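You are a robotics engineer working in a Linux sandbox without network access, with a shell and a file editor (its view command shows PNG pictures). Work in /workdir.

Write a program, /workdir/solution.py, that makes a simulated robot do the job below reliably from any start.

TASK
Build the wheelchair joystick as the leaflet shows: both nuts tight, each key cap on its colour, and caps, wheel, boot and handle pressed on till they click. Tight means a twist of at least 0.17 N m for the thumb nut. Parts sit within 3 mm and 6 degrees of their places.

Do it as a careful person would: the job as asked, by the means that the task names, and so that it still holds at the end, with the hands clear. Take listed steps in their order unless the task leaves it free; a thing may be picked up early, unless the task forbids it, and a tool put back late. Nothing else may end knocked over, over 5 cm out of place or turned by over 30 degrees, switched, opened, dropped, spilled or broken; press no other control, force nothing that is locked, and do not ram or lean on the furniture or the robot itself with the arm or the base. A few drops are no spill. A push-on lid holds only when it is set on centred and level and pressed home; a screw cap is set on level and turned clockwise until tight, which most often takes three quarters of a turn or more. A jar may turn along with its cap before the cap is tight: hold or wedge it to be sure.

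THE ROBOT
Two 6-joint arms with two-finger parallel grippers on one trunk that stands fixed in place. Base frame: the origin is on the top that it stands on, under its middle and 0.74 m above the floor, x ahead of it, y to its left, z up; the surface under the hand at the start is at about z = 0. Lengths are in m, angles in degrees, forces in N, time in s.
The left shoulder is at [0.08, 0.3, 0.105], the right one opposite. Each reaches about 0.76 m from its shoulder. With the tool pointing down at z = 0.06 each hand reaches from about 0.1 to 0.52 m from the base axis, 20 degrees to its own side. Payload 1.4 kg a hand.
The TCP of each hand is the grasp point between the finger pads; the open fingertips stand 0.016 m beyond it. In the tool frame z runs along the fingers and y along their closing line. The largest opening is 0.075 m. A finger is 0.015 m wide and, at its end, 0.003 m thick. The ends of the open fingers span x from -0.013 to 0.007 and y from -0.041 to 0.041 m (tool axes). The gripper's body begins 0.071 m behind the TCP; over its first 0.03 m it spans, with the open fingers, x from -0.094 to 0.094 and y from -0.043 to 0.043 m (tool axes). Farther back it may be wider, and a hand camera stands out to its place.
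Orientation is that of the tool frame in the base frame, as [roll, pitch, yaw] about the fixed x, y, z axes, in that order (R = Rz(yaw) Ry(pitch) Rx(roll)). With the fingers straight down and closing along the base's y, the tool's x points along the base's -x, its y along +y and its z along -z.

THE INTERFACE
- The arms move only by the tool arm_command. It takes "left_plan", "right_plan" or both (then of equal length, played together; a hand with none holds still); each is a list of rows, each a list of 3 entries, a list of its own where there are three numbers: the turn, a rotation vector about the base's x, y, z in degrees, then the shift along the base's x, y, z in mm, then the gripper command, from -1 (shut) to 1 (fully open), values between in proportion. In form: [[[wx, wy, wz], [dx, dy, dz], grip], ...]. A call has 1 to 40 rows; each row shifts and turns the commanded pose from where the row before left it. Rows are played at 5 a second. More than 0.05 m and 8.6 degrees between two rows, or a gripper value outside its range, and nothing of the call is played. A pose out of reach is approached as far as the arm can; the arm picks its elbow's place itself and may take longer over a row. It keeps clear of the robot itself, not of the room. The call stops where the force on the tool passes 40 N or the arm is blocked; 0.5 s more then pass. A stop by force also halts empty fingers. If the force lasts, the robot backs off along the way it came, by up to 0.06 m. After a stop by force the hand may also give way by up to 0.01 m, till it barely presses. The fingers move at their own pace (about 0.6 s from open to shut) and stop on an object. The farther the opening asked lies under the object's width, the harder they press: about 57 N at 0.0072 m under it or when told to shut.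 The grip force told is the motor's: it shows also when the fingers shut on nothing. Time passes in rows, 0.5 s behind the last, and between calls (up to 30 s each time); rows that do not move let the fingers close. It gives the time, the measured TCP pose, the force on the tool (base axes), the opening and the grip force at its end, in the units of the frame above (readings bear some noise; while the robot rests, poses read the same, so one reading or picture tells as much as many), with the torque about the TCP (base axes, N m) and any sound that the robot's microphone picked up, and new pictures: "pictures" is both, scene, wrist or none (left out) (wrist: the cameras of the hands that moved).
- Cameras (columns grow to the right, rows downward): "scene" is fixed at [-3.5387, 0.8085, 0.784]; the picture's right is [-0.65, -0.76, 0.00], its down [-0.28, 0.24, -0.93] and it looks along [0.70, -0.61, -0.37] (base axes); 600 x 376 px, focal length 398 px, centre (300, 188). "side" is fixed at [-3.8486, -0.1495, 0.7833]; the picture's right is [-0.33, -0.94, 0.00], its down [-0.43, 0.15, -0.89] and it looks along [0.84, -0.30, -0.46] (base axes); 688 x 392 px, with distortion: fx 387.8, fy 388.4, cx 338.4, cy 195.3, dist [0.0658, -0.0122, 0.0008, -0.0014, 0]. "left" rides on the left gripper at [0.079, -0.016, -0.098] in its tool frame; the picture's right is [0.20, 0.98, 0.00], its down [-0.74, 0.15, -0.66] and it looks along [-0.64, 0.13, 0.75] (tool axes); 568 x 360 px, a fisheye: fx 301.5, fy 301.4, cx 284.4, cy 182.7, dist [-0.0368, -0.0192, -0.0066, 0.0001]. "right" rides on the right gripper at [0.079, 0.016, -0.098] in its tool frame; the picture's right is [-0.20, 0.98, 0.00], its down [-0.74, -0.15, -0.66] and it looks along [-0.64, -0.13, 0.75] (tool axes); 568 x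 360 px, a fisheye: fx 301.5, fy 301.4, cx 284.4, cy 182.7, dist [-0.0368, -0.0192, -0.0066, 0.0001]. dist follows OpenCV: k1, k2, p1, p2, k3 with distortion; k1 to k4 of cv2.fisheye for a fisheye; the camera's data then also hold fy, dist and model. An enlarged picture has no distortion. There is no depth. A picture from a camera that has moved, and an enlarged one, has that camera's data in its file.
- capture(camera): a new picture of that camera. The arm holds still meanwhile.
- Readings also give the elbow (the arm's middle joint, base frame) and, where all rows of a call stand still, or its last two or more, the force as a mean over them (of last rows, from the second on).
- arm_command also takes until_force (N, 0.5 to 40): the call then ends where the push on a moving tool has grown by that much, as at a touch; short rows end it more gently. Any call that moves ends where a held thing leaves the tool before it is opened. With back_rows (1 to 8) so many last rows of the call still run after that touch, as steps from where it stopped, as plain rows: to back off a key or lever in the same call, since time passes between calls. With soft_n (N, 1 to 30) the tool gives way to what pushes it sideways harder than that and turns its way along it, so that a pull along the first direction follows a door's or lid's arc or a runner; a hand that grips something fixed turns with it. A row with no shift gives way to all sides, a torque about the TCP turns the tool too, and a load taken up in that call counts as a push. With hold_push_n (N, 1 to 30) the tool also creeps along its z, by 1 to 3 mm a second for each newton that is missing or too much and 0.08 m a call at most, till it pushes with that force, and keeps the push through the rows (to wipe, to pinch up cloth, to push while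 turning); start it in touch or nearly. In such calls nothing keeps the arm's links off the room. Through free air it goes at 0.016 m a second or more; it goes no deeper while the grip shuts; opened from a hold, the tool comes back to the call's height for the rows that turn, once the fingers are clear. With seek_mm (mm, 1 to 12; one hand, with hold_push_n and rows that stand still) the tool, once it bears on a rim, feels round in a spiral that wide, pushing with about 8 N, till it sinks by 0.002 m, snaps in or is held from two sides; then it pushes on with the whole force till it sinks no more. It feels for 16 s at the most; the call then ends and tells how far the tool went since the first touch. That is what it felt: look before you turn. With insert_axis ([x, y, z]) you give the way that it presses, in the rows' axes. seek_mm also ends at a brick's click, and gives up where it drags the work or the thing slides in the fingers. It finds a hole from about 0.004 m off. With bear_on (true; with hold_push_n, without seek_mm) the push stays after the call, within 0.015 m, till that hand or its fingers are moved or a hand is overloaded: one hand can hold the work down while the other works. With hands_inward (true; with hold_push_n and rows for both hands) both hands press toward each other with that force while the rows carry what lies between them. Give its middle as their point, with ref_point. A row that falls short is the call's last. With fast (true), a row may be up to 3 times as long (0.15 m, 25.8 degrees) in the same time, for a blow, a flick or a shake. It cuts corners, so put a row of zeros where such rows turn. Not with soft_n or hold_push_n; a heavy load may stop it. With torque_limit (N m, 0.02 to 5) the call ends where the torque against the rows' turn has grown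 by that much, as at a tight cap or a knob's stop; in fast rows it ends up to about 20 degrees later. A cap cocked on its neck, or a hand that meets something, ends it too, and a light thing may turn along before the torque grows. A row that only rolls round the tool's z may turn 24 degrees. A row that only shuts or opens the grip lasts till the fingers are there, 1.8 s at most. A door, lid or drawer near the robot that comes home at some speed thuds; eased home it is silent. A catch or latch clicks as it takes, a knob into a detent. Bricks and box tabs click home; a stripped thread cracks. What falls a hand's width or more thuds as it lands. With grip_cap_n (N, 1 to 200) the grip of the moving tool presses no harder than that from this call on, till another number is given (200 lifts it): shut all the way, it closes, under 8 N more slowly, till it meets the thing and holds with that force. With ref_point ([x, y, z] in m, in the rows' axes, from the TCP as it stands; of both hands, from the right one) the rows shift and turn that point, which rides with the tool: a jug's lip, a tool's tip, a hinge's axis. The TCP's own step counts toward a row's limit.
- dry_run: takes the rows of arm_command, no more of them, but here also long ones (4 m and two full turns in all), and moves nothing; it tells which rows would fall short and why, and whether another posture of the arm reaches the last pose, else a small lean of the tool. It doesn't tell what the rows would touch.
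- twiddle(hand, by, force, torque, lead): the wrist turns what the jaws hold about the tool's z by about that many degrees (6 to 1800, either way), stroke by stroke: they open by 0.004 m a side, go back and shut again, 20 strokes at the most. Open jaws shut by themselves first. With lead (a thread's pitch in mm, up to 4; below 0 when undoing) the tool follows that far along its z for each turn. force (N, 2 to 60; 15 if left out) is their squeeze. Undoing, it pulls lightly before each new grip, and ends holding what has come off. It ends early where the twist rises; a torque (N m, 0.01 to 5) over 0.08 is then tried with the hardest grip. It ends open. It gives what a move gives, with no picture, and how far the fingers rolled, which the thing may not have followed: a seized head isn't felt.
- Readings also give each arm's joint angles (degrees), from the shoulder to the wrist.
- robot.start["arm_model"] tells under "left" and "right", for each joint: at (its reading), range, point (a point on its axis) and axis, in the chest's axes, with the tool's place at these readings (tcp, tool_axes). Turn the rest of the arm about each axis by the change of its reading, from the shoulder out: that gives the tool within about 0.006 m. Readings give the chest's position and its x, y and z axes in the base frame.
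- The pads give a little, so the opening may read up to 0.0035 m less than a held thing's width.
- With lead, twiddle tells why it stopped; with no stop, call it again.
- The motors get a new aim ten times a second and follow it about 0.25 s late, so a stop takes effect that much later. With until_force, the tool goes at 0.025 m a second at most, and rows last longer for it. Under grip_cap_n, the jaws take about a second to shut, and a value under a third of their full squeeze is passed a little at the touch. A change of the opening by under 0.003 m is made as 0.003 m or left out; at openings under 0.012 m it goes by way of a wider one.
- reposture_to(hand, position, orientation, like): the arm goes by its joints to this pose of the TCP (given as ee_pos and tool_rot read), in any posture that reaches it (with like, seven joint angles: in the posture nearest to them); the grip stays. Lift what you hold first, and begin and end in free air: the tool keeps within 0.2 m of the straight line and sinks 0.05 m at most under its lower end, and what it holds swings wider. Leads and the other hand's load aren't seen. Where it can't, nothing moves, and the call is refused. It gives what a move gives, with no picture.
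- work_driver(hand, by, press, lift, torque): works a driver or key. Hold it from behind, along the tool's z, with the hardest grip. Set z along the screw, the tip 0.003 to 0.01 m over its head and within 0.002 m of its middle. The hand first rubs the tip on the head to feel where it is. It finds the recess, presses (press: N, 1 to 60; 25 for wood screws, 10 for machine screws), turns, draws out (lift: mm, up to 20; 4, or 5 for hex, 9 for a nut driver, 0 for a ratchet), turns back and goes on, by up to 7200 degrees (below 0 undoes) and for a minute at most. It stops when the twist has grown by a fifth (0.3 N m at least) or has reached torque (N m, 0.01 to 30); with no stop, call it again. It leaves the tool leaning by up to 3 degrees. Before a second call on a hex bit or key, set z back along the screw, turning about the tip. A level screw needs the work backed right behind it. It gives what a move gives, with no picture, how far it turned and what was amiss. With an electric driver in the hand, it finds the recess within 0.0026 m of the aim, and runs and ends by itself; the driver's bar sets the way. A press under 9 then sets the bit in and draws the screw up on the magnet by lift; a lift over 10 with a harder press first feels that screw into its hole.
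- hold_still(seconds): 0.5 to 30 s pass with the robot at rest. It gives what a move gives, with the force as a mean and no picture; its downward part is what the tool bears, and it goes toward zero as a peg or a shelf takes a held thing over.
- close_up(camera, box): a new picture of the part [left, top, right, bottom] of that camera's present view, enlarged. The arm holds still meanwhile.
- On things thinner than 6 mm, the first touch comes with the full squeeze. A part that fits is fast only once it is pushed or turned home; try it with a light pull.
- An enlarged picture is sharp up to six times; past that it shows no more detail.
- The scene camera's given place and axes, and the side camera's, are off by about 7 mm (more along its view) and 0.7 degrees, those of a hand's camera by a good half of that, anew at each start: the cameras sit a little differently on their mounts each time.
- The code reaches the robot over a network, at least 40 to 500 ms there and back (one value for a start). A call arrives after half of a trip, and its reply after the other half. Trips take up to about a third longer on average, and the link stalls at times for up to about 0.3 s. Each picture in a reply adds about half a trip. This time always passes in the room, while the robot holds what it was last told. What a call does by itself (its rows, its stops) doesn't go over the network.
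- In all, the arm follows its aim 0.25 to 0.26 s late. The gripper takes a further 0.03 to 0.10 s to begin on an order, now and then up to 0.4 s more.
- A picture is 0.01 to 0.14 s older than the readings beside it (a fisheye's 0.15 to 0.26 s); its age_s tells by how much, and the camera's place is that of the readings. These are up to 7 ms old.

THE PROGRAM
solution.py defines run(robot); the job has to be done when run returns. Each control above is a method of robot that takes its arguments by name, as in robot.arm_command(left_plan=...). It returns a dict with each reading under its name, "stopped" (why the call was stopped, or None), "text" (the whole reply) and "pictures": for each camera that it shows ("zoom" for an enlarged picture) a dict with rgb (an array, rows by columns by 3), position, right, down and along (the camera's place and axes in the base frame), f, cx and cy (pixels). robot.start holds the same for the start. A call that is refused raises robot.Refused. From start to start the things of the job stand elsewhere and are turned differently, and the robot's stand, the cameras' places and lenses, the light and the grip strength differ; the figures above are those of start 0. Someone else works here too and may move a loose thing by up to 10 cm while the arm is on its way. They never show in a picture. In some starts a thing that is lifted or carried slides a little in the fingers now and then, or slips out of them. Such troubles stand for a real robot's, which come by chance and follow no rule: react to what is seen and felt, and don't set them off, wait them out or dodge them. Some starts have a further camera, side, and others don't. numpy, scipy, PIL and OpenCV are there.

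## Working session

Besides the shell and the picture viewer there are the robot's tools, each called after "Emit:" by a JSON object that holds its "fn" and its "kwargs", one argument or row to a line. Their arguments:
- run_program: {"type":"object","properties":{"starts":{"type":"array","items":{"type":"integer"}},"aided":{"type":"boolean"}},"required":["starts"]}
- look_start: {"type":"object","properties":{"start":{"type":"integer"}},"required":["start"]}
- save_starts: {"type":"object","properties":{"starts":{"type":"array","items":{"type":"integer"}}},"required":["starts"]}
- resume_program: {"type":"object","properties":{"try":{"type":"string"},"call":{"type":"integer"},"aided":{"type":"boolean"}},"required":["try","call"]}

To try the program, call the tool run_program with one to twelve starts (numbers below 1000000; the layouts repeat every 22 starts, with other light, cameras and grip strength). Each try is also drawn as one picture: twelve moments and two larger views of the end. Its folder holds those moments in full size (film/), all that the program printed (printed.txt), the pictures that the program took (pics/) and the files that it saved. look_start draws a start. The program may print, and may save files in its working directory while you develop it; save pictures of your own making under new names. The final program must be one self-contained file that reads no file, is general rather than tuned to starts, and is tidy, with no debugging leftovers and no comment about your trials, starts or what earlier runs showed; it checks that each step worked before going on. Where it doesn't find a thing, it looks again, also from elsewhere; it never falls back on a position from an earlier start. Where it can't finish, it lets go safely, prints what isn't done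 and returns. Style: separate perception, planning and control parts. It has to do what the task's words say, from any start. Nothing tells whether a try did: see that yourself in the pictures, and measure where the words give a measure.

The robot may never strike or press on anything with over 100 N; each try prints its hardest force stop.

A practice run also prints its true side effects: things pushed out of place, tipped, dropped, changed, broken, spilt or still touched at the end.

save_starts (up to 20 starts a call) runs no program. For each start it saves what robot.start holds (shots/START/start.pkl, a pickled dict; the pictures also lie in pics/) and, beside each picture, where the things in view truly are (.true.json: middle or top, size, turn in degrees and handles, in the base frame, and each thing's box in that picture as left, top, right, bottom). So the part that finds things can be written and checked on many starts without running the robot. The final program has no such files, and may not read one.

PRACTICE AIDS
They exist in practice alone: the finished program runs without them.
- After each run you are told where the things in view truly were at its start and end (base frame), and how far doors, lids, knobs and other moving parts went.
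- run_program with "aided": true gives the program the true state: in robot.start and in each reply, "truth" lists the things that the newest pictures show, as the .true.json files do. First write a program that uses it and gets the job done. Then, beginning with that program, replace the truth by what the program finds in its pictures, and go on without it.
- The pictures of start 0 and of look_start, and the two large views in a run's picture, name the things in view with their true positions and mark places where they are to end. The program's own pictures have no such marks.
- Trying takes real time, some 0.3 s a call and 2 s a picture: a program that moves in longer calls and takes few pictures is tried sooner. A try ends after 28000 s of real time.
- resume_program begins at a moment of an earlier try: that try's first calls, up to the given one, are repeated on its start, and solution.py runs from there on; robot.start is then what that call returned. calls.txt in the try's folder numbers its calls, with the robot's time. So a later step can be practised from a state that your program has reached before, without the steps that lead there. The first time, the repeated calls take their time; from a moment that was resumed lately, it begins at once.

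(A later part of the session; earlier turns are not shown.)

```bash
cd /workdir && cat src/a_geometry.py src/b_arm_model.py src/b_models.py
```

```text
"""Builds the wheelchair joystick with two arms and their hand cameras.

The file has five parts: geometry, part models, perception, planning and control; the job itself comes last.
Poses are 4 x 4 matrices and lengths are in metres; only the part drawings are in millimetres.
"""
import contextlib
import copy
import functools
import itertools

import cv2
import numpy as np
from scipy import sparse
from scipy.linalg import block_diag
from scipy.ndimage import gaussian_filter1d
from scipy.sparse.csgraph import connected_components
from scipy.spatial import ConvexHull
from scipy.spatial.transform import Rotation

MM = 0.001
DEG = np.pi / 180


class Setback(Exception):
    """A step did not work; the caller may look again and retry."""


# ======================================================================================================================
# Geometry
# ======================================================================================================================

def pose(position=(0, 0, 0), rotation=None):
    result = np.eye(4)
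    result[:3, 3] = position
    if rotation is not None:
        result[:3, :3] = rotation
    return result


def turn(vector):
    return cv2.Rodrigues(np.asarray(vector, float))[0]


def turn_vector(rotation):
    return Rotation.from_matrix(rotation[:3, :3]).as_rotvec()


def shift(x=0.0, y=0.0, z=0.0):
    return pose((x, y, z))


def about(axis, degrees):
    return pose(rotation=turn(np.eye(3)["xyz".index(axis)] * degrees * DEG))


def flat_pose(x, y, yaw=0.0, z=0.0):
    return shift(x, y, z) @ about("z", yaw)


def inverse(frame):
    return pose(-frame[:3, 3] @ frame[:3, :3], frame[:3, :3].T)


def apply(frame, points):
    return np.asarray(points) @ frame[:3, :3].T + frame[:3, 3]


def nudge(frame, step):
    """The frame turned by step[:3] about its own origin and shifted by step[3:], both in the outer axes."""
    return pose(frame[:3, 3] + step[3:], turn(step[:3]) @ frame[:3, :3])


def step_between(start, end):
    return np.r_[turn_vector(end[:3, :3] @ start[:3, :3].T), end[:3, 3] - start[:3, 3]]


def distance(one, other):
    return float(np.linalg.norm(one[:2, 3] - other[:2, 3]))


def yaw_of(frame):
    return np.arctan2(frame[1, 0], frame[0, 0]) / DEG


def levelled(frame):
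    return flat_pose(*frame[:2, 3], yaw_of(frame), frame[2, 3])


def tilt_of(frame):
    return np.arccos(np.clip(frame[2, 2], -1, 1)) / DEG


def wrap(degrees, period=360):
    return (degrees + period / 2) % period - period / 2


def unit(vectors):
    return vectors / np.maximum(np.linalg.norm(vectors, axis=-1, keepdims=True), 1e-12)


def square_up(matrix):
    u, _, v = np.linalg.svd(matrix)
    return u @ v


def cross_matrices(vectors):
    return np.cross(np.eye(3), vectors[..., None, :])


def carried(offset):
    """Turns a step of a frame into the step of another that rides with it at an offset."""
    return np.block([[np.eye(3), np.zeros((3, 3))], [-cross_matrices(np.asarray(offset)), np.eye(3)]])


class Piece:
    """A convex piece of a thing, drawn in millimetres. Its outline is looked for in pictures if it is traced."""

    def __init__(self, points, colour, traced=True):
        self.points = np.asarray(points, float) * MM
        self.colour, self.traced = colour, traced
        hull = ConvexHull(self.points)
        self.planes, face = np.unique(hull.equations.round(7), axis=0, return_inverse=True)
        edges = [(*np.delete(corners, k), face[i], face[j])
                 for i, (corners, neighbours) in enumerate(zip(hull.simplices, hull.neighbors))
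                 for k, j in enumerate(neighbours) if i < j and face[i] != face[j]]
        self.edges = np.array(edges)
        self.centre = (self.points.min(0) + self.points.max(0)) / 2
        self.radius = np.linalg.norm(self.points - self.centre, axis=1).max()

    def outline(self, eye):
        """The two ends of every edge on the outline as seen from the eye."""
        facing = self.planes[:, :3] @ eye + self.planes[:, 3] > 0
        edges = self.edges[facing[self.edges[:, 2]] != facing[self.edges[:, 3]]]
        return self.points[edges[:, 0]], self.points[edges[:, 1]]

    def hit(self, eye, rays):
        """How far each unit ray from the eye goes till it meets the piece; infinite where it misses."""
        depth = np.full(len(rays), np.inf)
        offset = self.centre - eye
        near = np.flatnonzero(offset @ offset - (rays @ offset) ** 2 < self.radius ** 2)
        if len(near):
            slope = rays[near] @ self.planes[:, :3].T
            reach = -(self.planes[:, :3] @ eye + self.planes[:, 3]) / np.where(slope == 0, 1e-12, slope)
            enter = np.where(slope < 0, reach, -np.inf).max(1)
            leave = np.where(slope >= 0, reach, np.inf).min(1)
            depth[near] = np.where((enter < leave) & (enter > 0), enter, np.inf)
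        return depth

    def gap(self, points):
        """A lower bound on each point's distance from the piece; negative inside."""
        return (points @ self.planes[:, :3].T + self.planes[:, 3]).max(1)


def lathe(profile, x=0.0, y=0.0, sides=32):
    """The corners of a round body, from (radius, height) pairs."""
    angles = np.arange(sides) * 2 * np.pi / sides
    return [(x + r * np.cos(a), y + r * np.sin(a), z) for r, z in profile for a in angles]


def slab(length, width, corner, levels, x=0.0, y=0.0):
    """The corners of a box with rounded upright edges, from (inset, height) pairs."""
    points = []
    for (inset, z), quarter in itertools.product(levels, range(4)):
        sx, sy = [(1, 1), (-1, 1), (-1, -1), (1, -1)][quarter]
        radius = max(corner - inset, 0.0)
        for a in (quarter + np.linspace(0, 1, 6 if corner > 2 else 3)) * np.pi / 2:
            points.append((x + sx * (length / 2 - inset - radius) + radius * np.cos(a),
                           y + sy * (width / 2 - inset - radius) + radius * np.sin(a), z))
    return points


def block(length, width, bottom, top, x=0.0, y=0.0):
    return [(x + i * length / 2, y + j * width / 2, z) for i in (-1, 1) for j in (-1, 1) for z in (bottom, top)]


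DOWN = pose(rotation=np.diag([-1.0, 1.0, -1.0]))


class Linkage:
    """An arm's joints: base turn, shoulder, elbow, wrist pitch, wrist sway and roll, all in radians."""

    BORNE = np.array([12.0, 9.0, 6.0, 9.0]) * (np.arange(4) >= np.c_[[0, 0, 1, 2, 3, 3]])

    def __init__(self, model, chest):
        point, axis = np.array(model["point"]) + chest, np.array(model["axis"])
        tool = pose(np.array(model["tcp"]) + chest, square_up(np.array(model["tool_axes"]).T))
        self.base = np.array([point[0, 0], point[0, 1], point[1, 2]])
        self.shoulder = np.linalg.norm(point[1] - self.base)
        self.upper, self.fore = np.linalg.norm(point[3] - point[1]), np.linalg.norm(point[4] - point[3])
        self.crank = (model["at"][1] + model["at"][3]) * DEG - np.arccos((point[4, 2] - point[3, 2]) / self.fore)
        along = unit(np.cross(axis[4], axis[5]))
        drop = along * ((point[5] - point[4]) @ along)
        self.drop = np.linalg.norm(drop)
        self.wrist = apply(inverse(tool), point[4] + drop) * (1, 0, 1)
        limits = np.array(model["range"])[[0, 1, 3, 4, 5, 6]]
        limits[0] = np.sort(limits[0] * np.sign(axis[0, 2]))
        limits[4] -= 90
        self.limits = limits * DEG

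    def joints(self, angles):
        """The tool's pose, and a point on and the direction of each joint's axis."""
        heading = turn((0, 0, angles[0]))
        pitches = np.cumsum(angles[1:4]) - (0, self.crank, 0)
        links = np.c_[np.sin(pitches), np.zeros(3), np.cos(pitches)] * [[self.upper], [self.fore], [self.drop]]
        points = self.base + np.cumsum(np.r_[[(0, 0, 0), (self.shoulder, 0, 0)], links, [(0, 0, 0)]], 0) @ heading.T
        pitched = heading @ turn((0, pitches[2] - np.pi, 0))
        rotation = pitched @ turn((angles[4], 0, 0)) @ DOWN[:3, :3] @ turn((0, 0, angles[5]))
        axes = np.array([(0, 0, 1), heading[:, 1], heading[:, 1], heading[:, 1], pitched[:, 0], rotation[:, 2]])
        return pose(points[5] - rotation @ self.wrist, rotation), points, axes

    def tool(self, angles):
        return self.joints(angles)[0]

    def angles(self, tool):
        """The joint angles for a tool pose, or None if it is too far away. Joint limits are not heeded."""
        wrist = apply(tool, self.wrist) - self.base
        heading = np.arctan2(wrist[1], wrist[0])
        local = turn((0, 0, -heading)) @ tool[:3, :3]
        sway, pitch = np.arcsin(np.clip(local[1, 2], -1, 1)), np.arctan2(-local[0, 2], -local[2, 2])
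        roll = np.arctan2(local[1, 0], local[1, 1])
        out = np.hypot(wrist[0], wrist[1]) - self.shoulder + self.drop * np.sin(pitch)
        up = wrist[2] + self.drop * np.cos(pitch)
        cosine = (out ** 2 + up ** 2 - self.upper ** 2 - self.fore ** 2) / (2 * self.upper * self.fore)
        if abs(cosine) > 0.995:
            return None
        bend = np.arccos(cosine)
        shoulder = np.arctan2(out, up) - np.arctan2(self.fore * np.sin(bend), self.upper + self.fore * cosine)
        elbow = bend + self.crank
        return np.array([heading, shoulder, elbow, pitch + np.pi - shoulder - elbow, sway, roll])

    def loads(self, angles):
        """A rough measure of the weight that each joint bears, in N m."""
        tool, points, axes = self.joints(angles)
        centres = np.r_[(points[1:4] + points[2:5]) / 2, [apply(tool, (-0.035, 0, -0.12))]]
        moments = self.BORNE @ centres - self.BORNE.sum(1, keepdims=True) * points
        return axes[:, 1] * moments[:, 0] - axes[:, 0] * moments[:, 1]


class Calibration:
    """How an arm truly stands for given motor readings: joint offsets, sag, the lean of its foot, the camera's seat."""

    GIVE = 1 / np.array([80.0, 80.0, 80.0, 10.0, 10.0, 10.0])
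    SAG = np.array([0.0, 0.04, 0.13, 0.43, 1.35, 0.0]) * DEG
    SPREAD = np.r_[np.full(6, 2.5 * DEG), np.array([0.001, 0.03, 0.06, 0.15, 0.3, 0.001]) * DEG,
                   np.repeat([0.3 * DEG, 1.5 * MM], 3)]
    SHARED_SPREAD = np.r_[np.zeros(12), 1.5 * DEG, 1.5 * DEG, 0, 0, 0, 5 * MM]

    def __init__(self, linkage, mount):
        self.linkage = linkage
        self.told_mount = self.mount = self.seen_mount = mount
        self.mount_information = np.diag(np.repeat([0.4 * DEG, 4 * MM], 3) ** -2)
        self.values, self.foot = np.zeros(18), np.eye(4)
        self.table_colour = None

    def adjust(self, step):
        self.values, self.mount = self.values + step[:18], nudge(self.mount, step[18:])
        self.foot = nudge(np.eye(4), self.values[12:])

    def error(self, angles):
        return self.values[:6] + (self.SAG + self.values[6:12]) * self.linkage.loads(angles)

    def true_tool(self, angles):
        return self.foot @ self.linkage.tool(angles + self.error(angles))

    def motor_angles(self, tool):
        """The motor angles that bring the true tool to a pose, or None."""
        angles = self.linkage.angles(inverse(self.foot) @ tool)
        return None if angles is None else angles - self.error(angles - self.values[:6])

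    def pushing(self, angles, force):
        """The motor angles to aim for so that the tool stays where it is and presses with a force vector."""
        tool, points, axes = self.linkage.joints(angles)
        return angles + np.cross(axes, tool[:3, 3] - points) @ force * (self.GIVE + self.SAG + self.values[6:12])

    def angles_of(self, picture):
        return self.linkage.angles(picture.told @ inverse(self.told_mount))

    def place(self, picture):
        picture.camera = self.true_tool(self.angles_of(picture)) @ self.mount

    def camera_slopes(self, angles, play):
        """The camera's pose, and how it moves with the values and with its seat."""
        tool, points, axes = self.linkage.joints(angles + self.error(angles) + play)
        camera = tool @ self.mount
        joints = np.c_[axes, np.cross(axes, camera[:3, 3] - points)].T
        return self.foot @ camera, np.c_[joints, joints * self.linkage.loads(angles), carried(camera[:3, 3]),
                                         np.kron(np.eye(2), tool[:3, :3])]


# ======================================================================================================================
# Part models. Colours are relative to the table top's.
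# ======================================================================================================================

TABLE = np.ones(3)
DARK = np.array([0.27, 0.30, 0.36])
BLACK = np.array([0.21, 0.22, 0.26])
SHELL = np.array([0.32, 0.36, 0.46])
PANEL = np.array([0.72, 0.80, 0.99])
PALE = np.array([0.95, 1.03, 1.24])
PEARL = np.array([1.00, 1.07, 1.28])
STEEL = np.array([1.05, 1.12, 1.32])
BRASS = np.array([0.85, 0.66, 0.20])
BLUE = np.array([0.28, 0.52, 1.10])
ORANGE = np.array([1.15, 0.63, 0.25])
RED = np.array([0.88, 0.28, 0.29])
YELLOW = np.array([1.10, 0.98, 0.26])
GREEN = np.array([0.30, 0.68, 0.40])
LACQUER = np.array([0.22, 0.50, 0.32])
OPEN = 75 * MM
FULL_GRIP = 200
PADS = np.array([0, 0, 10 * MM])  # Where the fingers bear on a part, in the tool frame.


@functools.lru_cache(maxsize=40)
def hand_model(opening):
    """The fingers and the gripper's body in the tool frame, for an opening in millimetres."""
    def level(z, back, front_thickness, back_thickness):
        face = 1.33 * (16 - z) / 50
        return [(back, face, z), (6, face, z), (6, front_thickness, z), (back, back_thickness, z)]

    tip = level(15.7, -5.3, 1.9, 1.5) + [(5.4, 1.6, 16)] + level(14.7, -6.3, 2.7, 2.5)
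    levels = [tip, level(-10, -29.8, 7, 4.5), level(-25, -44, 13.3, 8), level(-46, -68, 22.7, 12),
              level(-72, -94, 24, 20)]
    pieces = [Piece([(x, side * (y + opening / 2), z) for x, y, z in levels[k] + levels[k + 1]], DARK, k < 3)
              for side in (-1, 1) for k in range(4)]
    return pieces + [Piece(block(104, 88, -130, -66, x=-42), DARK, False)]


def hand_points(opening):
    """Points along the hand's lower edges and under its body and camera, for checking clearance."""
    levels = np.array([(16, -6, 3), (-10, -30, 7), (-25, -44, 14.5), (-46, -68, 25), (-68, -94, 27)])
    heights = np.arange(16, -69, -6.0)
    back, thickness = (np.interp(-heights, -levels[:, 0], levels[:, k]) for k in (1, 2))
    fingers = [(x, side * (opening / MM / 2 + y), z) for z, b, t in zip(heights, back, thickness)
               for x, y in ((6, 0), (6, t), (b, 0), (b, 0.9 * t), (b / 2 + 3, t)) for side in (-1, 1)]
    body = itertools.product(np.linspace(-94, 12, 13), np.linspace(-56, 56, 11), (-68,))
    heel = itertools.product((-94, -81), np.linspace(-44, 44, 9), (-50,))
    camera = itertools.product(np.linspace(30, 100, 6), np.linspace(-38, 38, 7), (-72,))
    return np.array([*fingers, *body, *heel, *camera]) * MM


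class Grip:
    """Where the fingers take a part, in millimetres: their tips' height, the width, and the hand's possible yaws.

    The hand comes in over the part's top, unless it comes astride a thin part. It may be rolled round a lying one.
    """

    def __init__(self, tips, width, yaws, x=0.0, y=0.0, force=FULL_GRIP, astride=False, roll=0.0):
        self.tips = np.array([x, y, tips]) * MM
        self.width, self.yaws, self.force, self.astride, self.roll = width * MM, yaws, force, astride, roll

    def tool(self, yaw, lean=0.0):
        """The tool's pose in the part's frame. A positive lean, about the closing line, lowers the camera."""
        rise = 6 * MM * (np.cos(lean * DEG) + abs(np.sin(lean * DEG)))
        return (pose(self.tips + (0, 0, rise)) @ about("x", self.roll) @ about("z", yaw) @ about("y", -lean)
                @ DOWN @ pose(-PADS))


class Kind:
    """A kind of part. Its frame lies in the middle of its underside.

    period is the yaw after which it repeats, and level the height in millimetres at which it is looked for.
    """

    def __init__(self, name, pieces, period, grips, level):
        self.name, self.pieces, self.period, self.grips, self.level = name, pieces, period, grips, level * MM
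        self.corners = np.concatenate([piece.points for piece in pieces])
        self.low, self.high = self.corners.min(0), self.corners.max(0)
        self.long = self.high[0] > 0.06
        self.upright, self.before, self.rest, self.fallen = self, self, np.eye(4), False
        self.box = np.array(list(itertools.product(*zip(self.low, self.high))))
        self.skin = np.array(list(itertools.product(
            *(np.linspace(a, b, 2 + int((b - a) / (12 * MM))) for a, b in zip(self.low[:2], self.high[:2])),
            (self.low[2], self.high[2]))))


def tipped(how, kind, pieces, rest, period, grips, level, fallen=True):
    """A kind after it has tipped over by about a quarter turn; rest is the frame that it had before, in the new one."""
    pieces = [Piece(apply(rest, piece.points) / MM, piece.colour) for piece in pieces]
    result = Kind(f"{how} {kind.upright.name}", pieces, period, grips, level)
    result.upright, result.before, result.rest, result.fallen = kind.upright, kind, rest, fallen
    return result


def quarter_turn(height, middle):
    return shift(z=height * MM) @ about("y", 90) @ shift(z=-middle * MM)


def tumbled(kind, pieces, middle):
    """A small round part upright, lying and upturned. middle is the height of the middle of its widest stretch."""
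    radius, height, width = kind.high[0] / MM, kind.high[2] / MM, kind.grips[0].width / MM
    lying = tipped("lying", kind, pieces, quarter_turn(radius, middle), 360,
                   [Grip(0.37 * radius, width, (0, 180))], radius)
    upturned = tipped("upturned", lying, lying.pieces, quarter_turn(height - middle, radius), 0,
                      [Grip(3, width, ANY_YAW)], kind.level / MM)
    return [kind, lying, upturned]


def disc(radius, z, x=0.0, y=0.0):
    return lathe([(radius, z - 0.02), (radius, z)], x, y)


def peg(radius, bottom, top, chamfer, x=0.0, y=0.0):
    return lathe([(radius, bottom), (radius, top - chamfer), (radius - chamfer, top)], x, y)


ANY_YAW = tuple(range(0, 360, 15))
STUDS = (-76.9, 76.9)
KEYS = {"green": (GREEN, -18), "yellow": (YELLOW, 0), "red": (RED, 18)}

CASE_SHELL = np.array(slab(180, 56, 7.9, [(3.1, 0), (0.4, 2.8), (0, 33.2), (0.75, 34)]))

CASE = Kind("case", [
    Piece(CASE_SHELL[CASE_SHELL[:, 2] < 3], DARK),
    *(Piece(CASE_SHELL[CASE_SHELL[:, 0] * side > 0], DARK) for side in (-1, 1)),
    *(Piece(CASE_SHELL[CASE_SHELL[:, 1] * side > 24.5], DARK) for side in (-1, 1)),
    *(Piece(lathe([(6.5, 3), (6.5, 34)], x, sides=12), DARK, False) for x in STUDS),
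    Piece([(-90 - z, y, x + 17.5) for x, y, z in lathe([(4.8, -1), (4.8, 11.8)], sides=16)], BLACK),
    *(Piece(peg(3, 34.5, 55, 0.8, x), STEEL) for x in STUDS),
], 360, [Grip(12, 56, (0, 180), x) for x in (0, -25, 25, -45, 45)], 15)

BOARD = Kind("circuit board", [
    Piece(block(58, 42, 0, 1.6), LACQUER),
    Piece(slab(17.8, 17.8, 0.7, [(0, 1.6), (0, 19.2), (0.5, 19.7)], y=-1.9), BLACK),
    *(Piece(peg(3.4, 1.6, 10.7, 0.4, x, -12), STEEL) for x in (-21, 21)),
    *(Piece(disc(2.6, 1.65, x, 13), 0.7 * TABLE, False) for x in (-21, 21)),
], 360, [Grip(7, 18, (0, 180), y=-2), Grip(12.5, 18, (90, 270), y=-2)], 2)

UNIT = Kind("stick unit", [
    Piece(slab(32, 32, 0.6, [(0, 0), (0, 22.8), (0.4, 23.2)]), BLUE),
    Piece(lathe([(11, 23.2), (10.2, 25.2), (8.2, 27), (5, 28.2)]), BLACK),
    Piece(peg(5, 28.2, 85.6, 1), np.array([0.95, 0.98, 1.08])),
], 90, [Grip(52, 10, ANY_YAW), Grip(31, 10, ANY_YAW, astride=True)], 15)

COVER = Kind("cover", [
    Piece(slab(180, 56, 8.1, [(0, 0), (0, 9.3), (0.6, 9.9)]), SHELL),
    Piece(block(64, 52, 9.9, 9.95, x=-30), PANEL),
    *(Piece(disc(8.3, 10, -12, y), colour) for colour, y in KEYS.values()),
    *(Piece(peg(3, 10, 15.8, 1, -12, y), PALE) for _, y in KEYS.values()),
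    Piece(peg(3, 10, 18.8, 1.3, -43), PANEL),
    Piece(lathe([(16.3, 9.9), (16.3, 15)], 30), SHELL),
], 360, [Grip(2.5, 56, (0, 180), x) for x in (0, -20, 20, -40, 40)], 9)

NUT = Kind("thumb nut", [
    Piece(lathe([(10.4, 3.4), (10.9, 3.9), (10.9, 12.5), (10.4, 13)]), BRASS),
    Piece(disc(3.27, 13.05), np.array([0.4, 0.2, 0.05])),
    Piece(lathe([(7, 0), (7, 3.4)]), 0.6 * BRASS, False),
], 0, [Grip(4, 21.5, ANY_YAW)], 9)

CAPS = {name: Kind(name + " cap", [Piece(lathe([(6.7, 0), (7, 0.3), (7, 10.7), (5.8, 12)]), colour)], 0,
                   [Grip(4, 14, ANY_YAW)], 9) for name, (colour, _) in KEYS.items()}

WHEEL = Kind("speed wheel", [
    Piece(lathe([(10.85, 0), (10.85, 15)]), 0.7 * PEARL),
    Piece(lathe([(10.85, 15), (9.85, 16)]), PEARL),
], 0, [Grip(4.5, 21.5, ANY_YAW)], 15)

BOOT = Kind("rubber boot", [
    Piece(lathe([(21.3, 0), (21.3, 8.4), (16, 11)]), BLACK),
    Piece(lathe([(16.3, 10.5), (18.4, 12.6), (13.4, 15.2)]), BLACK),
    Piece(lathe([(13.5, 15), (15.5, 17), (10.5, 19.7)]), BLACK),
    Piece(lathe([(10, 20), (11.9, 22), (6.3, 26)]), BLACK),
], 0, [Grip(3.5, 42.5, ANY_YAW, force=10)], 9)

HANDLE = Kind("handle", [
    Piece(lathe([(10.3, 0), (10.1, 16)]), ORANGE),
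    Piece(lathe([(10.1, 16), (15.2, 29), (16.2, 39), (12.7, 47), (5.6, 50.4)]), ORANGE),
], 0, [Grip(20, 32, ANY_YAW)], 15)

PARTS = [COVER, CASE, BOARD, UNIT, HANDLE, BOOT, NUT, NUT, WHEEL, *CAPS.values()]

LYING_HANDLE = tipped("lying", HANDLE, HANDLE.pieces, shift(z=14.5 * MM) @ about("y", 79.5) @ shift(z=-25 * MM), 360,
                      [Grip(8, 32, (0, 180), 12), *(Grip(10.5, 32, (0, 180), 12, roll=roll) for roll in (-12, 12))],
                      15, fallen=False)
LYING_UNIT = tipped("lying", UNIT, UNIT.pieces, quarter_turn(16, 43), 360, [Grip(9, 32, (0, 180), -29)], 20)

RESTING = {
    **{kind: [kind] for kind in (CASE, BOARD, COVER, BOOT)},
    **{kind: tumbled(kind, [*kind.pieces, Piece(disc(3.2, 0), 0.45 * kind.pieces[0].colour)], kind.high[2] / MM / 2)
       for kind in (WHEEL, *CAPS.values())},
    NUT: tumbled(NUT, [NUT.pieces[0], Piece(NUT.pieces[2].points / MM, BRASS)], 8.2),
    UNIT: [UNIT, LYING_UNIT],
    HANDLE: [LYING_HANDLE, HANDLE],
}


class Step:
    """A step of the leaflet: a part, the part that bears it, its seat there, and how it is made fast.

    heights, in millimetres over the seat: where the part is clear of all, where its fit begins, under which it is
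    surely in, and where it rests. The hand takes the given yaw in the host's frame. A spigot is a pin, in the seat's
    frame, that the part goes over.
    """

    def __init__(self, kind, host, seat, heights, fastening=None, yaw=0, spigot=None):
        self.kind, self.host, self.fastening, self.yaw, self.spigot = kind, host, fastening, yaw, spigot
        self.seat = pose(np.array(seat) * MM)
        self.clear, self.mouth, self.home, self.rest = np.array(heights) * MM
        self.aside = 65 * MM if kind.long else kind.high[1] + 13 * MM if spigot else 0.0


def stick_over(seat):
    return UNIT, [Piece(peg(5, 36 - seat, 55.6 - seat, 1), UNIT.pieces[-1].colour)]


STEPS = [
    Step(BOARD, CASE, (-31, 0, 8), (47, 7, 3.5, 0)),
    Step(UNIT, CASE, (30, 0, 4), (51, 8, 4, 0)),
    Step(COVER, CASE, (0, 0, 34), (56, 21, 4, 0)),
    *(Step(NUT, COVER, (x, 0, 9.9), (14, 11, 7.6, 5.5), "screw", spigot=(CASE, [Piece(peg(3, 0, 11.1, 0.8), STEEL)]))
      for x in STUDS),
    *(Step(CAPS[name], COVER, (-12, y, 9.9), (13, 6, 3.5, 1), "press", 90) for name, (_, y) in KEYS.items()),
    Step(WHEEL, COVER, (-43, 0, 9.9), (16, 9, 5.2, 1.5), "press"),
    Step(BOOT, COVER, (30, 0, 9.9), (46, 22, 9, 5), "press", spigot=stick_over(9.9)),
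    Step(HANDLE, COVER, (30, 0, 40), (16, 15.6, 5, 1), "press", spigot=stick_over(40)),
]

LEAFLET_WIDTH, LEAFLET_LEAN = 0.42, 26.8
```

```bash
cd /workdir && cat src/e_finding.py src/e_world.py
```

```text
# ======================================================================================================================
# Perception: finding the parts
# ======================================================================================================================

CELL = 2.5 * MM
EMPHASIS = np.array([0.5, 1, 1], np.float32)  # Brightness counts less than hue, since shadows change it.
SURE, LIKELY = 1.25, 0.9  # What a sighting must score at first, and once the whole table has been seen.
WORK_AREA = np.array([(-0.06, -0.92), (0.76, 0.74)])


class Thing:
    """A part on the table.

    It is built once it is in its seat, fast once it has clicked or is tight, lost while its place is not known, and
    has strayed once it had to be searched for.
    """

    def __init__(self, kind, frame, lost=False):
        self.kind, self.pose = kind, frame
        self.built, self.fast, self.lost, self.strayed = kind is CASE, False, lost, False

    def lose(self, frame):
        """Notes that the thing got away near a pose. The case takes along what is built on it."""
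        self.lost = True
        if self.kind is not CASE:
            self.pose, self.built = frame, False

    @property
    def body(self):
        return self.kind.pieces, self.pose

    @property
    def middle(self):
        return apply(self.pose, (self.kind.low + self.kind.high) / 2)

    def covers(self, points, margin=0.0):
        """Which points lie in the thing's box, widened by a margin."""
        local = apply(inverse(self.pose), points)
        return np.all((local > self.kind.low - margin) & (local < self.kind.high + margin), axis=-1)


class Chart:
    """The table as a set of pictures shows it, drawn from above on a grid."""

    def __init__(self, pictures, blinds, area=WORK_AREA):
        self.pictures, self.low = pictures, area[0]
        self.places = np.stack(np.meshgrid(*(np.arange(a, b, CELL) for a, b in area.T), indexing="ij"), axis=-1)
        self.clear = [self.clear_view(picture, blinds) for picture in pictures]
        self.levels = {}

    @staticmethod
    def clear_view(picture, blinds):
        """A coarse mask of the pixels that show neither the hand nor one of the blinds."""
        grid = np.mgrid[2:picture.size[0]:4, 2:picture.size[1]:4].T
        pixels = grid.reshape(-1, 2)
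        depth = first_hits(picture.riders + blinds, picture.camera[:3, 3], picture.rays(pixels))[0]
        mask = (np.isinf(depth) & picture.inside(pixels, 0)).reshape(grid.shape[:2]).astype(np.uint8)
        return cv2.erode(mask, np.ones((3, 3))) > 0

    def samples(self, height):
        """For each picture: the cells that it shows at a height, their pixels, and how much they count."""
        places = np.c_[self.places.reshape(-1, 2), np.full(self.places[..., 0].size, height)]
        for picture, clear in zip(self.pictures, self.clear):
            eye = picture.camera[:3, 3]
            squares = np.sum((places - eye) ** 2, axis=1)
            cells = np.flatnonzero(squares < (2.3 * (eye[2] - height)) ** 2)
            pixels = picture.pixels(places[cells])
            keep = picture.inside(pixels)
            cells, pixels = cells[keep], pixels[keep].round().astype(int)
            keep = clear[tuple(np.minimum(pixels[:, ::-1] // 4, np.array(clear.shape) - 1).T)]
            yield picture, cells[keep], tuple(pixels[keep, ::-1].T), (0.06 / squares[cells[keep]]) ** 2

    def level(self, height):
        """Each cell's mean colour at a height; cells that no picture shows look like bare table."""
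        if height not in self.levels:
            total, weight = np.zeros((self.places[..., 0].size, 3)), np.full((self.places[..., 0].size, 1), 1e-6)
            for picture, cells, pixels, weights in self.samples(height):
                total[cells] += (picture.colours[pixels] - OPPONENT @ TABLE) * weights[:, None]
                weight[cells, 0] += weights
            self.levels[height] = (total / weight).reshape(*self.places.shape[:2], 3).astype(np.float32)
        return self.levels[height]

    def bare(self):
        """Which cells were seen as bare table, and which were seen at all."""
        votes, views = np.zeros((2, self.places[..., 0].size))
        for picture, cells, pixels, _ in self.samples(0.0):
            votes[cells] += picture.table_top()[pixels]
            views[cells] += 1
        return (votes > 0.3 * views).reshape(self.places.shape[:2]), (views > 0).reshape(self.places.shape[:2])

    def candidates(self, kind, count):
        """The poses at which the chart looks most like a part, each with its likeness."""
        stride = 2 if kind.high[0] > 0.015 else 1
        image = cv2.blur(self.level(kind.level), (stride, stride))[::stride, ::stride] * EMPHASIS
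        layers = cv2.split(image)
        energy = sum(layer ** 2 for layer in layers)
        best, best_yaw = np.full(energy.shape, -9.0), np.zeros(energy.shape)
        colours, weights = top_view(kind, stride * CELL)
        for yaw in np.arange(0, max(kind.period, 1), 7.5 if kind.long else 18):
            spin = cv2.getRotationMatrix2D((len(weights) // 2,) * 2, float(yaw), 1)
            pattern, mask = (cv2.warpAffine(layer, spin, weights.shape) for layer in (colours * EMPHASIS, weights))
            mask /= mask.sum()
            pattern -= np.tensordot(mask, pattern, 2)
            shared = sum(cv2.filter2D(layer, -1, pattern[..., c] * mask) for c, layer in enumerate(layers))
            variance = cv2.filter2D(energy, -1, mask) - sum(cv2.filter2D(layer, -1, mask) ** 2 for layer in layers)
            likeness = (2 * shared - variance) / np.sum(pattern ** 2 * mask[..., None])
            best_yaw[likeness > best] = yaw
            best = np.maximum(best, likeness)
        peaks = np.argwhere((best == cv2.dilate(best, np.ones((9, 9)))) & (best > 0.15))
        peaks = sorted(map(tuple, peaks), key=lambda peak: -best[peak])[:count]
        return [(flat_pose(*self.places[::stride, ::stride][peak], best_yaw[peak]), best[peak]) for peak in peaks]


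@functools.lru_cache(maxsize=None)
def top_view(kind, cell):
    """A part's colours from above as they differ from the table's, and weights for it and for a ring round it."""
    half = int(np.linalg.norm(kind.corners[:, :2], axis=1).max() / cell) + 8
    side = (np.arange(4 * (2 * half + 1)) - 1.5 - 4 * half) * cell / 4
    places = np.stack(np.meshgrid(side, side, [0], indexing="ij"), axis=-1).reshape(-1, 3)
    pieces = [piece for piece in kind.pieces if piece.points[:, 2].min() < kind.level + 8 * MM]
    eye = np.array([0, 0, 5.0])
    depth, colours, _ = first_hits([(pieces, np.eye(4))], eye, unit(places - eye))
    layers = np.c_[(colours - TABLE) @ OPPONENT.T, np.isfinite(depth)].astype(np.float32)
    layers = cv2.resize(layers.reshape(len(side), len(side), 4), (2 * half + 1,) * 2, interpolation=cv2.INTER_AREA)
    inside = layers[..., 3]
    gap = 1 + int(kind.level / (7 * MM))
    outer, inner = (cv2.dilate(inside, cv2.getStructuringElement(cv2.MORPH_ELLIPSE, (2 * k + 1,) * 2))
                    for k in (gap + 3, gap))
    ring = outer - inner
    return cv2.GaussianBlur(layers[..., :3], (0, 0), 0.8), inside + ring * inside.sum() / ring.sum()


def best_views(pictures, frame, kind, count):
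    """The nearest pictures that show a part."""
    points = apply(frame, np.r_[kind.box * 0.6, [(kind.low + kind.high) / 2]])
    rated = []
    for picture in pictures:
        eye = picture.camera[:3, 3]
        seen = picture.inside(picture.pixels(points), 6)
        seen &= np.isinf(first_hits(picture.riders, eye, unit(points - eye))[0])
        if seen.mean() > 0.5 and np.linalg.norm(points[-1] - eye) < 0.6:
            rated.append((np.linalg.norm(points[-1] - eye) / seen.mean(), picture))
    return [picture for _, picture in sorted(rated, key=lambda entry: entry[0])[:count]]


def verify(pictures, kind, frame, others):
    """Fits a part near a rough pose, and turned end for end if that may be so."""
    views = best_views(pictures, frame, kind, 5)
    starts = [frame, nudge(frame, (0, 0, np.pi, 0, 0, 0))] if kind.period == 360 else [frame]
    searches = np.array([16, 12, 9, 6, 4, 3, 2, 1.5][0 if kind.high[2] > 0.03 else 3:]) * MM
    fits = [fit_outline(views, kind.pieces, start, (0.5, 0.5, 8, 8, 8, 3), others, searches) for start in starts]
    return max(fits, key=lambda fit: fit.length)


def find(chart, kinds, known, least):
    """The best sighting of a part, in any of its ways to rest, that is none of the known things.

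    Its likeness and the support of its outline have to add up to more than the least; a fallen part needs more.
    """
    def taken(place):
        return any(thing.covers((*place[:2, 3], thing.middle[2])) for thing in known)

    best = (least, None)
    for kind in kinds:
        for frame, likeness in chart.candidates(kind, 6):
            likeness -= 0.3 * kind.fallen
            if likeness + 0.9 <= best[0] or taken(frame):
                continue
            fit = verify(chart.pictures, kind, frame, [thing.body for thing in known])
            log("   candidate", kind.name, frame[:3, 3] / MM, likeness, fit.support, fit.length / MM, fit.pose[2, 3] / MM)  # DEBUG
            if fit.good(0.35) and likeness + fit.support > best[0] and not taken(fit.pose):
                best = likeness + fit.support, Thing(kind, fit.pose)
    return best[1]


def refit(picture, kind, frame, others, spread):
    """Fits a part that stands level within a millimetre or two of a pose."""
    return fit_outline([picture], kind.pieces, levelled(frame), spread, others + picture.riders,
                       np.array([2, 1, 0.6]) * MM)


def follow_up(picture, kind, frame, others):
    """Fits a part that may have shifted by some millimetres. Its height and lean are let go last."""
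    rough = fit_outline([picture], kind.pieces, levelled(frame), (0.03, 0.03, 3, 4, 4, 0.03), others + picture.riders,
                        np.array([6, 4, 2]) * MM)
    return fit_outline([picture], kind.pieces, rough.pose, (0.3, 0.3, 2, 2, 2, 0.3), others + picture.riders,
                       np.array([1.2, 1, 0.6]) * MM)


def other_way_up(picture, thing, others):
    """The part as it rests, if a close picture shows that to be clearly another way than was thought."""
    if len(RESTING[thing.kind.upright]) == 1:
        return None
    fits = [(follow_up(picture, kind, flat_pose(*thing.pose[:2, 3], yaw_of(thing.pose) + yaw), others), kind, yaw)
            for kind in RESTING[thing.kind.upright] for yaw in range(0, 360, 20 if kind.period == 360 else 360)]
    as_thought = next(fit for fit, kind, yaw in fits if kind is thing.kind and yaw == 0)
    fit, kind, _ = max(fits, key=lambda entry: entry[0].merit)
    log("   way up", as_thought.merit / MM, [(k.name, round(yaw_of(f.pose)), round(f.merit / MM), round(float(f.support), 2)) for f, k, _ in sorted(fits, key=lambda e: -e[0].merit)[:4]])  # DEBUG
    same = kind is thing.kind and abs(yaw_of(inverse(thing.pose) @ fit.pose)) < 30
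    return Thing(kind, fit.pose) if not same and fit.good() and fit.merit > as_thought.merit + 4 * MM else None


def squashed(kind, hold, width):
    """A soft part's pieces as the fingers press them out of round."""
    line, loss = hold[1, :3], 1 - (width + 0.5 * MM) / kind.grips[0].width
    return [Piece((piece.points - loss * np.outer(piece.points @ line, line)) / MM, piece.colour)
            for piece in kind.pieces]


def refit_in_hand(picture, kind, hold, others, lifted):
    """A held part's pose in the tool's frame.

    One camera cannot tell a small part's shift along the pads from a shift downward. But while the part stands on the
    table only the first can happen, and once it is lifted only the second; a big part may then also pitch.
    """
    pads = pose(apply(picture.tool, PADS)) @ about("z", yaw_of(picture.tool @ about("z", 90)) - 90)
    pieces = squashed(kind, hold, picture.opening) if kind is BOOT else kind.pieces
    big = kind.long or kind.high[2] > 30 * MM
    spread = (0.2, 4, 0.4, 0.3, 0.3, 3) if lifted and big else (0.2, 0.3, 0.4, 0.05, 0.3, 3) if lifted else (
        0.2, 0.3, 0.4, 1.5, 0.3, 0.1)

    def fitted(drop, pitch):
        start = pads @ shift(z=-drop * MM) @ about("y", pitch) @ inverse(pads) @ picture.tool @ hold
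        fit = fit_outline([picture], pieces, start, spread, others + [picture.hand],
                          np.array([3, 2, 1, 0.6]) * MM, pads)
        fit.pose = inverse(picture.tool) @ fit.pose
        return fit

    firm = fitted(0, 0)
    drops = (0, 4, 8, 12) if lifted and firm.support < 0.8 else ()
    slides = itertools.product(drops, (0, -7, 7, -15, 15) if big else (0,))
    slid = max([firm, *itertools.starmap(fitted, slides)], key=lambda fit: fit.merit)
    log("   in hand", kind.name, "firm", step_between(hold, firm.pose) / U, firm.support, "slid", step_between(hold, slid.pose) / U, slid.support)  # DEBUG
    fit = slid if slid.good(max(firm.support + 0.15, 0.6)) else firm
    show(picture, pieces, Fit(picture.tool @ fit.pose))  # DEBUG
    return fit


def find_spigot(picture, pieces, seat, others):
    """The seat's pose as the pin on it shows it."""
    fit = fit_outline([picture], pieces, seat, (0.01, 0.01, 0.01, 1.2, 1.2, 0.1), others + picture.riders,
                      np.array([2.5, 1.5, 1, 0.6]) * MM)
    log("   spigot", step_between(seat, fit.pose)[3:] / MM, fit.support, fit.weakest, fit.length / MM); show(picture, pieces, fit)  # DEBUG
    return fit.pose if fit.good(0.5, 8 * MM) else seat


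def merged(things):
    """One kind made of several things as they stand, in the frame of the first."""
    pieces = [Piece(apply(inverse(things[0].pose) @ thing.pose, piece.points) / MM, piece.colour, piece.traced)
              for thing in things for piece in thing.kind.pieces]
    return Kind("joystick", pieces, 360, [], 43 if any(thing.kind is COVER for thing in things) else 15)


def pocket_contrast(pictures, frame):
    """How strongly the pictures show walls across the floor of a case, at the end where its pocket belongs."""
    floor, steps = apply(frame, np.mgrid[6:55, -8:9:2, 7:8].reshape(3, -1).T * MM), [0.0]
    for picture in pictures:
        eye, pixels = picture.camera[:3, 3], picture.pixels(floor)
        depth = first_hits([(CASE.pieces, frame), *picture.riders], eye, unit(floor - eye))[0]
        seen = picture.inside(pixels, 4) & (depth > np.linalg.norm(floor - eye, axis=1))
        profile = np.where(seen, picture.sample(pixels)[:, 0], np.nan).reshape(49, -1).mean(1)
        steps += [step for step in np.abs(np.diff(np.log(profile[::2] + 0.02), 2)) if np.isfinite(step)]
    return np.mean(steps)


def rest_on_table(thing, pictures, others):
    """Fits a thing again now that the table's height is known well."""
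    views = best_views(pictures, thing.pose, thing.kind, 6)
    place = thing.pose[:3, 3]
    if views:
        place = views[0].on_level(views[0].pixels(place), 0.0)[0]
    thing.pose = fit_outline(views, thing.kind.pieces, flat_pose(*place[:2], yaw_of(thing.pose)),
                             (0.05, 0.05, 5, 4, 4, 0.3), others, np.array([4, 3, 2, 1.5]) * MM).pose
    if thing.kind is CASE:
        turned = thing.pose @ about("z", 180)
        if pocket_contrast(views, turned) > max(2 * pocket_contrast(views, thing.pose), 0.05):
            thing.pose = turned


def anchors_of(things, pictures):
    """Points of known height on the parts, with the ray to them in every picture that shows them well."""
    anchors = []
    for thing in things:
        kind, others = thing.kind, [other.body for other in things if other is not thing]
        ends = (-0.06, 0.06) if kind.long else (0.0,)
        marks = np.array([(x, 0, kind.level) for x in ends])
        rays = [[] for _ in marks]
        for picture in best_views(pictures, thing.pose, kind, 12):
            fit = fit_outline([picture], kind.pieces, thing.pose, (0.2, 0.2, 0.3, 1.5, 1.5, 0.5), others,
                              np.array([2, 1.5, 1]) * MM)
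            for mark, own in zip(apply(fit.pose, marks), rays):
                if fit.good(0.7, 25 * MM) and picture.inside(picture.pixels(mark), 12)[0]:
                    own.append((pictures.index(picture), unit(apply(inverse(picture.camera), mark))))
        anchors += [((*mark[:2], kind.level), own) for mark, own in zip(apply(thing.pose, marks), rays) if len(own) > 1]
    return anchors


WALL_GAP = 20 * MM


class World:
    """What is known of the table top."""

    def __init__(self, arms):
        self.arms, self.things = arms, []
        post = [Piece(lathe([(55, 0), (55, 600)], sides=12), DARK, False)]
        self.mast = (post, np.eye(4))
        self.pedestals = {arm.name: ([Piece(lathe([(38, 0), (44, 85), (44, 125), (28, 160)], sides=12), DARK, False)],
                                     shift(*arm.linkage.base[:2])) for arm in arms}
        self.leaflet, self.failed_grasps = [], []
        self.places = self.bare = None
        self.edges = np.array([(1.0, 0.0, -2.0)])

    @property
    def fixtures(self):
        return [self.mast, *self.pedestals.values(), *self.leaflet]

    @property
    def built(self):
        return sorted((thing for thing in self.things if thing.built), key=lambda thing: thing.kind is not CASE)

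    @property
    def loose(self):
        return [thing for thing in self.things if not thing.built and not thing.lost]

    def bodies(self, *but):
        return [thing.body for thing in self.built + self.loose if thing not in but]

    def part(self, kind):
        return next(thing for thing in self.things if thing.kind.upright is kind)

    def with_only(self, *things):
        """The same table with no loose parts on it but these."""
        result = copy.copy(self)
        result.things = [thing for thing in self.things if thing.built or thing in things]
        return result

    def group(self, thing):
        """What moves along with a thing."""
        return self.built if thing.built else [thing]

    def sight(self, thing):
        """The shape by which a thing is seen, and the things in that shape: a covered case is seen with all on it."""
        if thing.kind is CASE and self.part(COVER).built:
            return merged(self.built), self.built
        return thing.kind, [thing]

    def move(self, thing, frame):
        change = frame @ inverse(thing.pose)
        for moved in self.group(thing):
            moved.pose = frame if moved is thing else change @ moved.pose

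    def obstacles(self, arm, ignore=()):
        """The parts that an arm may meet, and the other hand; that is parked before this one moves."""
        hands = [(hand_model(round(OPEN / MM)), other.tool) for other in self.arms if other is not arm and other.parked]
        return hands + self.bodies(*(self.group(arm.held) if arm.held else ()), *ignore)

    def footprint(self, thing, margin=0.0):
        return thing.covers(np.dstack([self.places, np.full(self.places.shape[:2], thing.middle[2])]), margin)

    def learn_table(self, chart):
        """Notes where the table top is bare but for the parts, and the edges beyond which there may be a wall."""
        bare, seen = chart.bare()
        self.places = chart.places
        for thing in self.built + self.loose:
            bare |= self.footprint(thing, 6 * MM + 0.7 * min(thing.kind.high[2], 0.04)) & seen
        broad = cv2.morphologyEx(cv2.medianBlur(bare.astype(np.uint8), 5), cv2.MORPH_OPEN, np.ones((9, 9)))
        patch = cv2.connectedComponents(broad)[1]
        self.bare = patch == 1 + np.bincount(patch.ravel())[1:].argmax()
        edges = ConvexHull(self.places[self.bare]).equations
        self.edges = edges[edges[:, 0] > -0.5]

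    def wall_gap(self, points):
        return WALL_GAP - (points[:, :2] @ self.edges[:, :2].T + self.edges[:, 2]).max()

    def free_space(self, ignore=()):
        """A function that tells how far points on the table are from anything on it and from its edge."""
        free = self.bare.copy()
        for thing in self.built + self.loose:
            if thing not in ignore:
                free &= ~self.footprint(thing)
        room = cv2.distanceTransform(np.pad(free, 1).astype(np.uint8), cv2.DIST_L2, 5) * CELL

        def room_at(points):
            cells = np.clip((points[..., :2] - self.places[0, 0]) / CELL + 1.5, 0, np.array(room.shape) - 1).astype(int)
            return room[cells[..., 0], cells[..., 1]]

        return room_at


def find_leaflet(landmarks):
    """The leaning leaflet, as a wedge that surely holds it, from the landmarks printed on it."""
    points = landmarks[(landmarks[:, 2] > 0.015) & (landmarks[:, 2] < 0.28) & (landmarks[:, 0] > 0.1)
                       & (np.linalg.norm(landmarks[:, :2], axis=1) < 1.0)]
    lean, best = np.tan(LEAFLET_LEAN * DEG), (12, None)
    for yaw in np.arange(0, 360, 0.5):
        local = apply(about("z", -yaw), points)
        depth = local[:, 1] - lean * local[:, 2]
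        together = np.abs(depth - depth[:, None]) < 6 * MM
        count = (together & (depth > 0.1)).sum(1)
        if len(points) and count.max() > best[0]:
            on = together[count.argmax()]
            best = count.max(), (yaw, np.median(depth[on]), np.sort(local[on, 0]))
    if best[1] is None:
        return []
    yaw, depth, sideways = best[1]
    middle = np.median(sideways)
    sideways = sideways[np.abs(sideways - middle) < 0.75 * LEAFLET_WIDTH]
    low, high = sideways[1] - 0.01, sideways[-2] + 0.01
    ends = np.array([min(low, high - LEAFLET_WIDTH), max(high, low + LEAFLET_WIDTH)]) / MM
    wedge = Piece([(x, y, z) for x in ends for y, z in ((-3, 0), (133, 268), (196, 0))], PALE, False)
    return [([wedge], about("z", yaw) @ shift(y=depth))]
```

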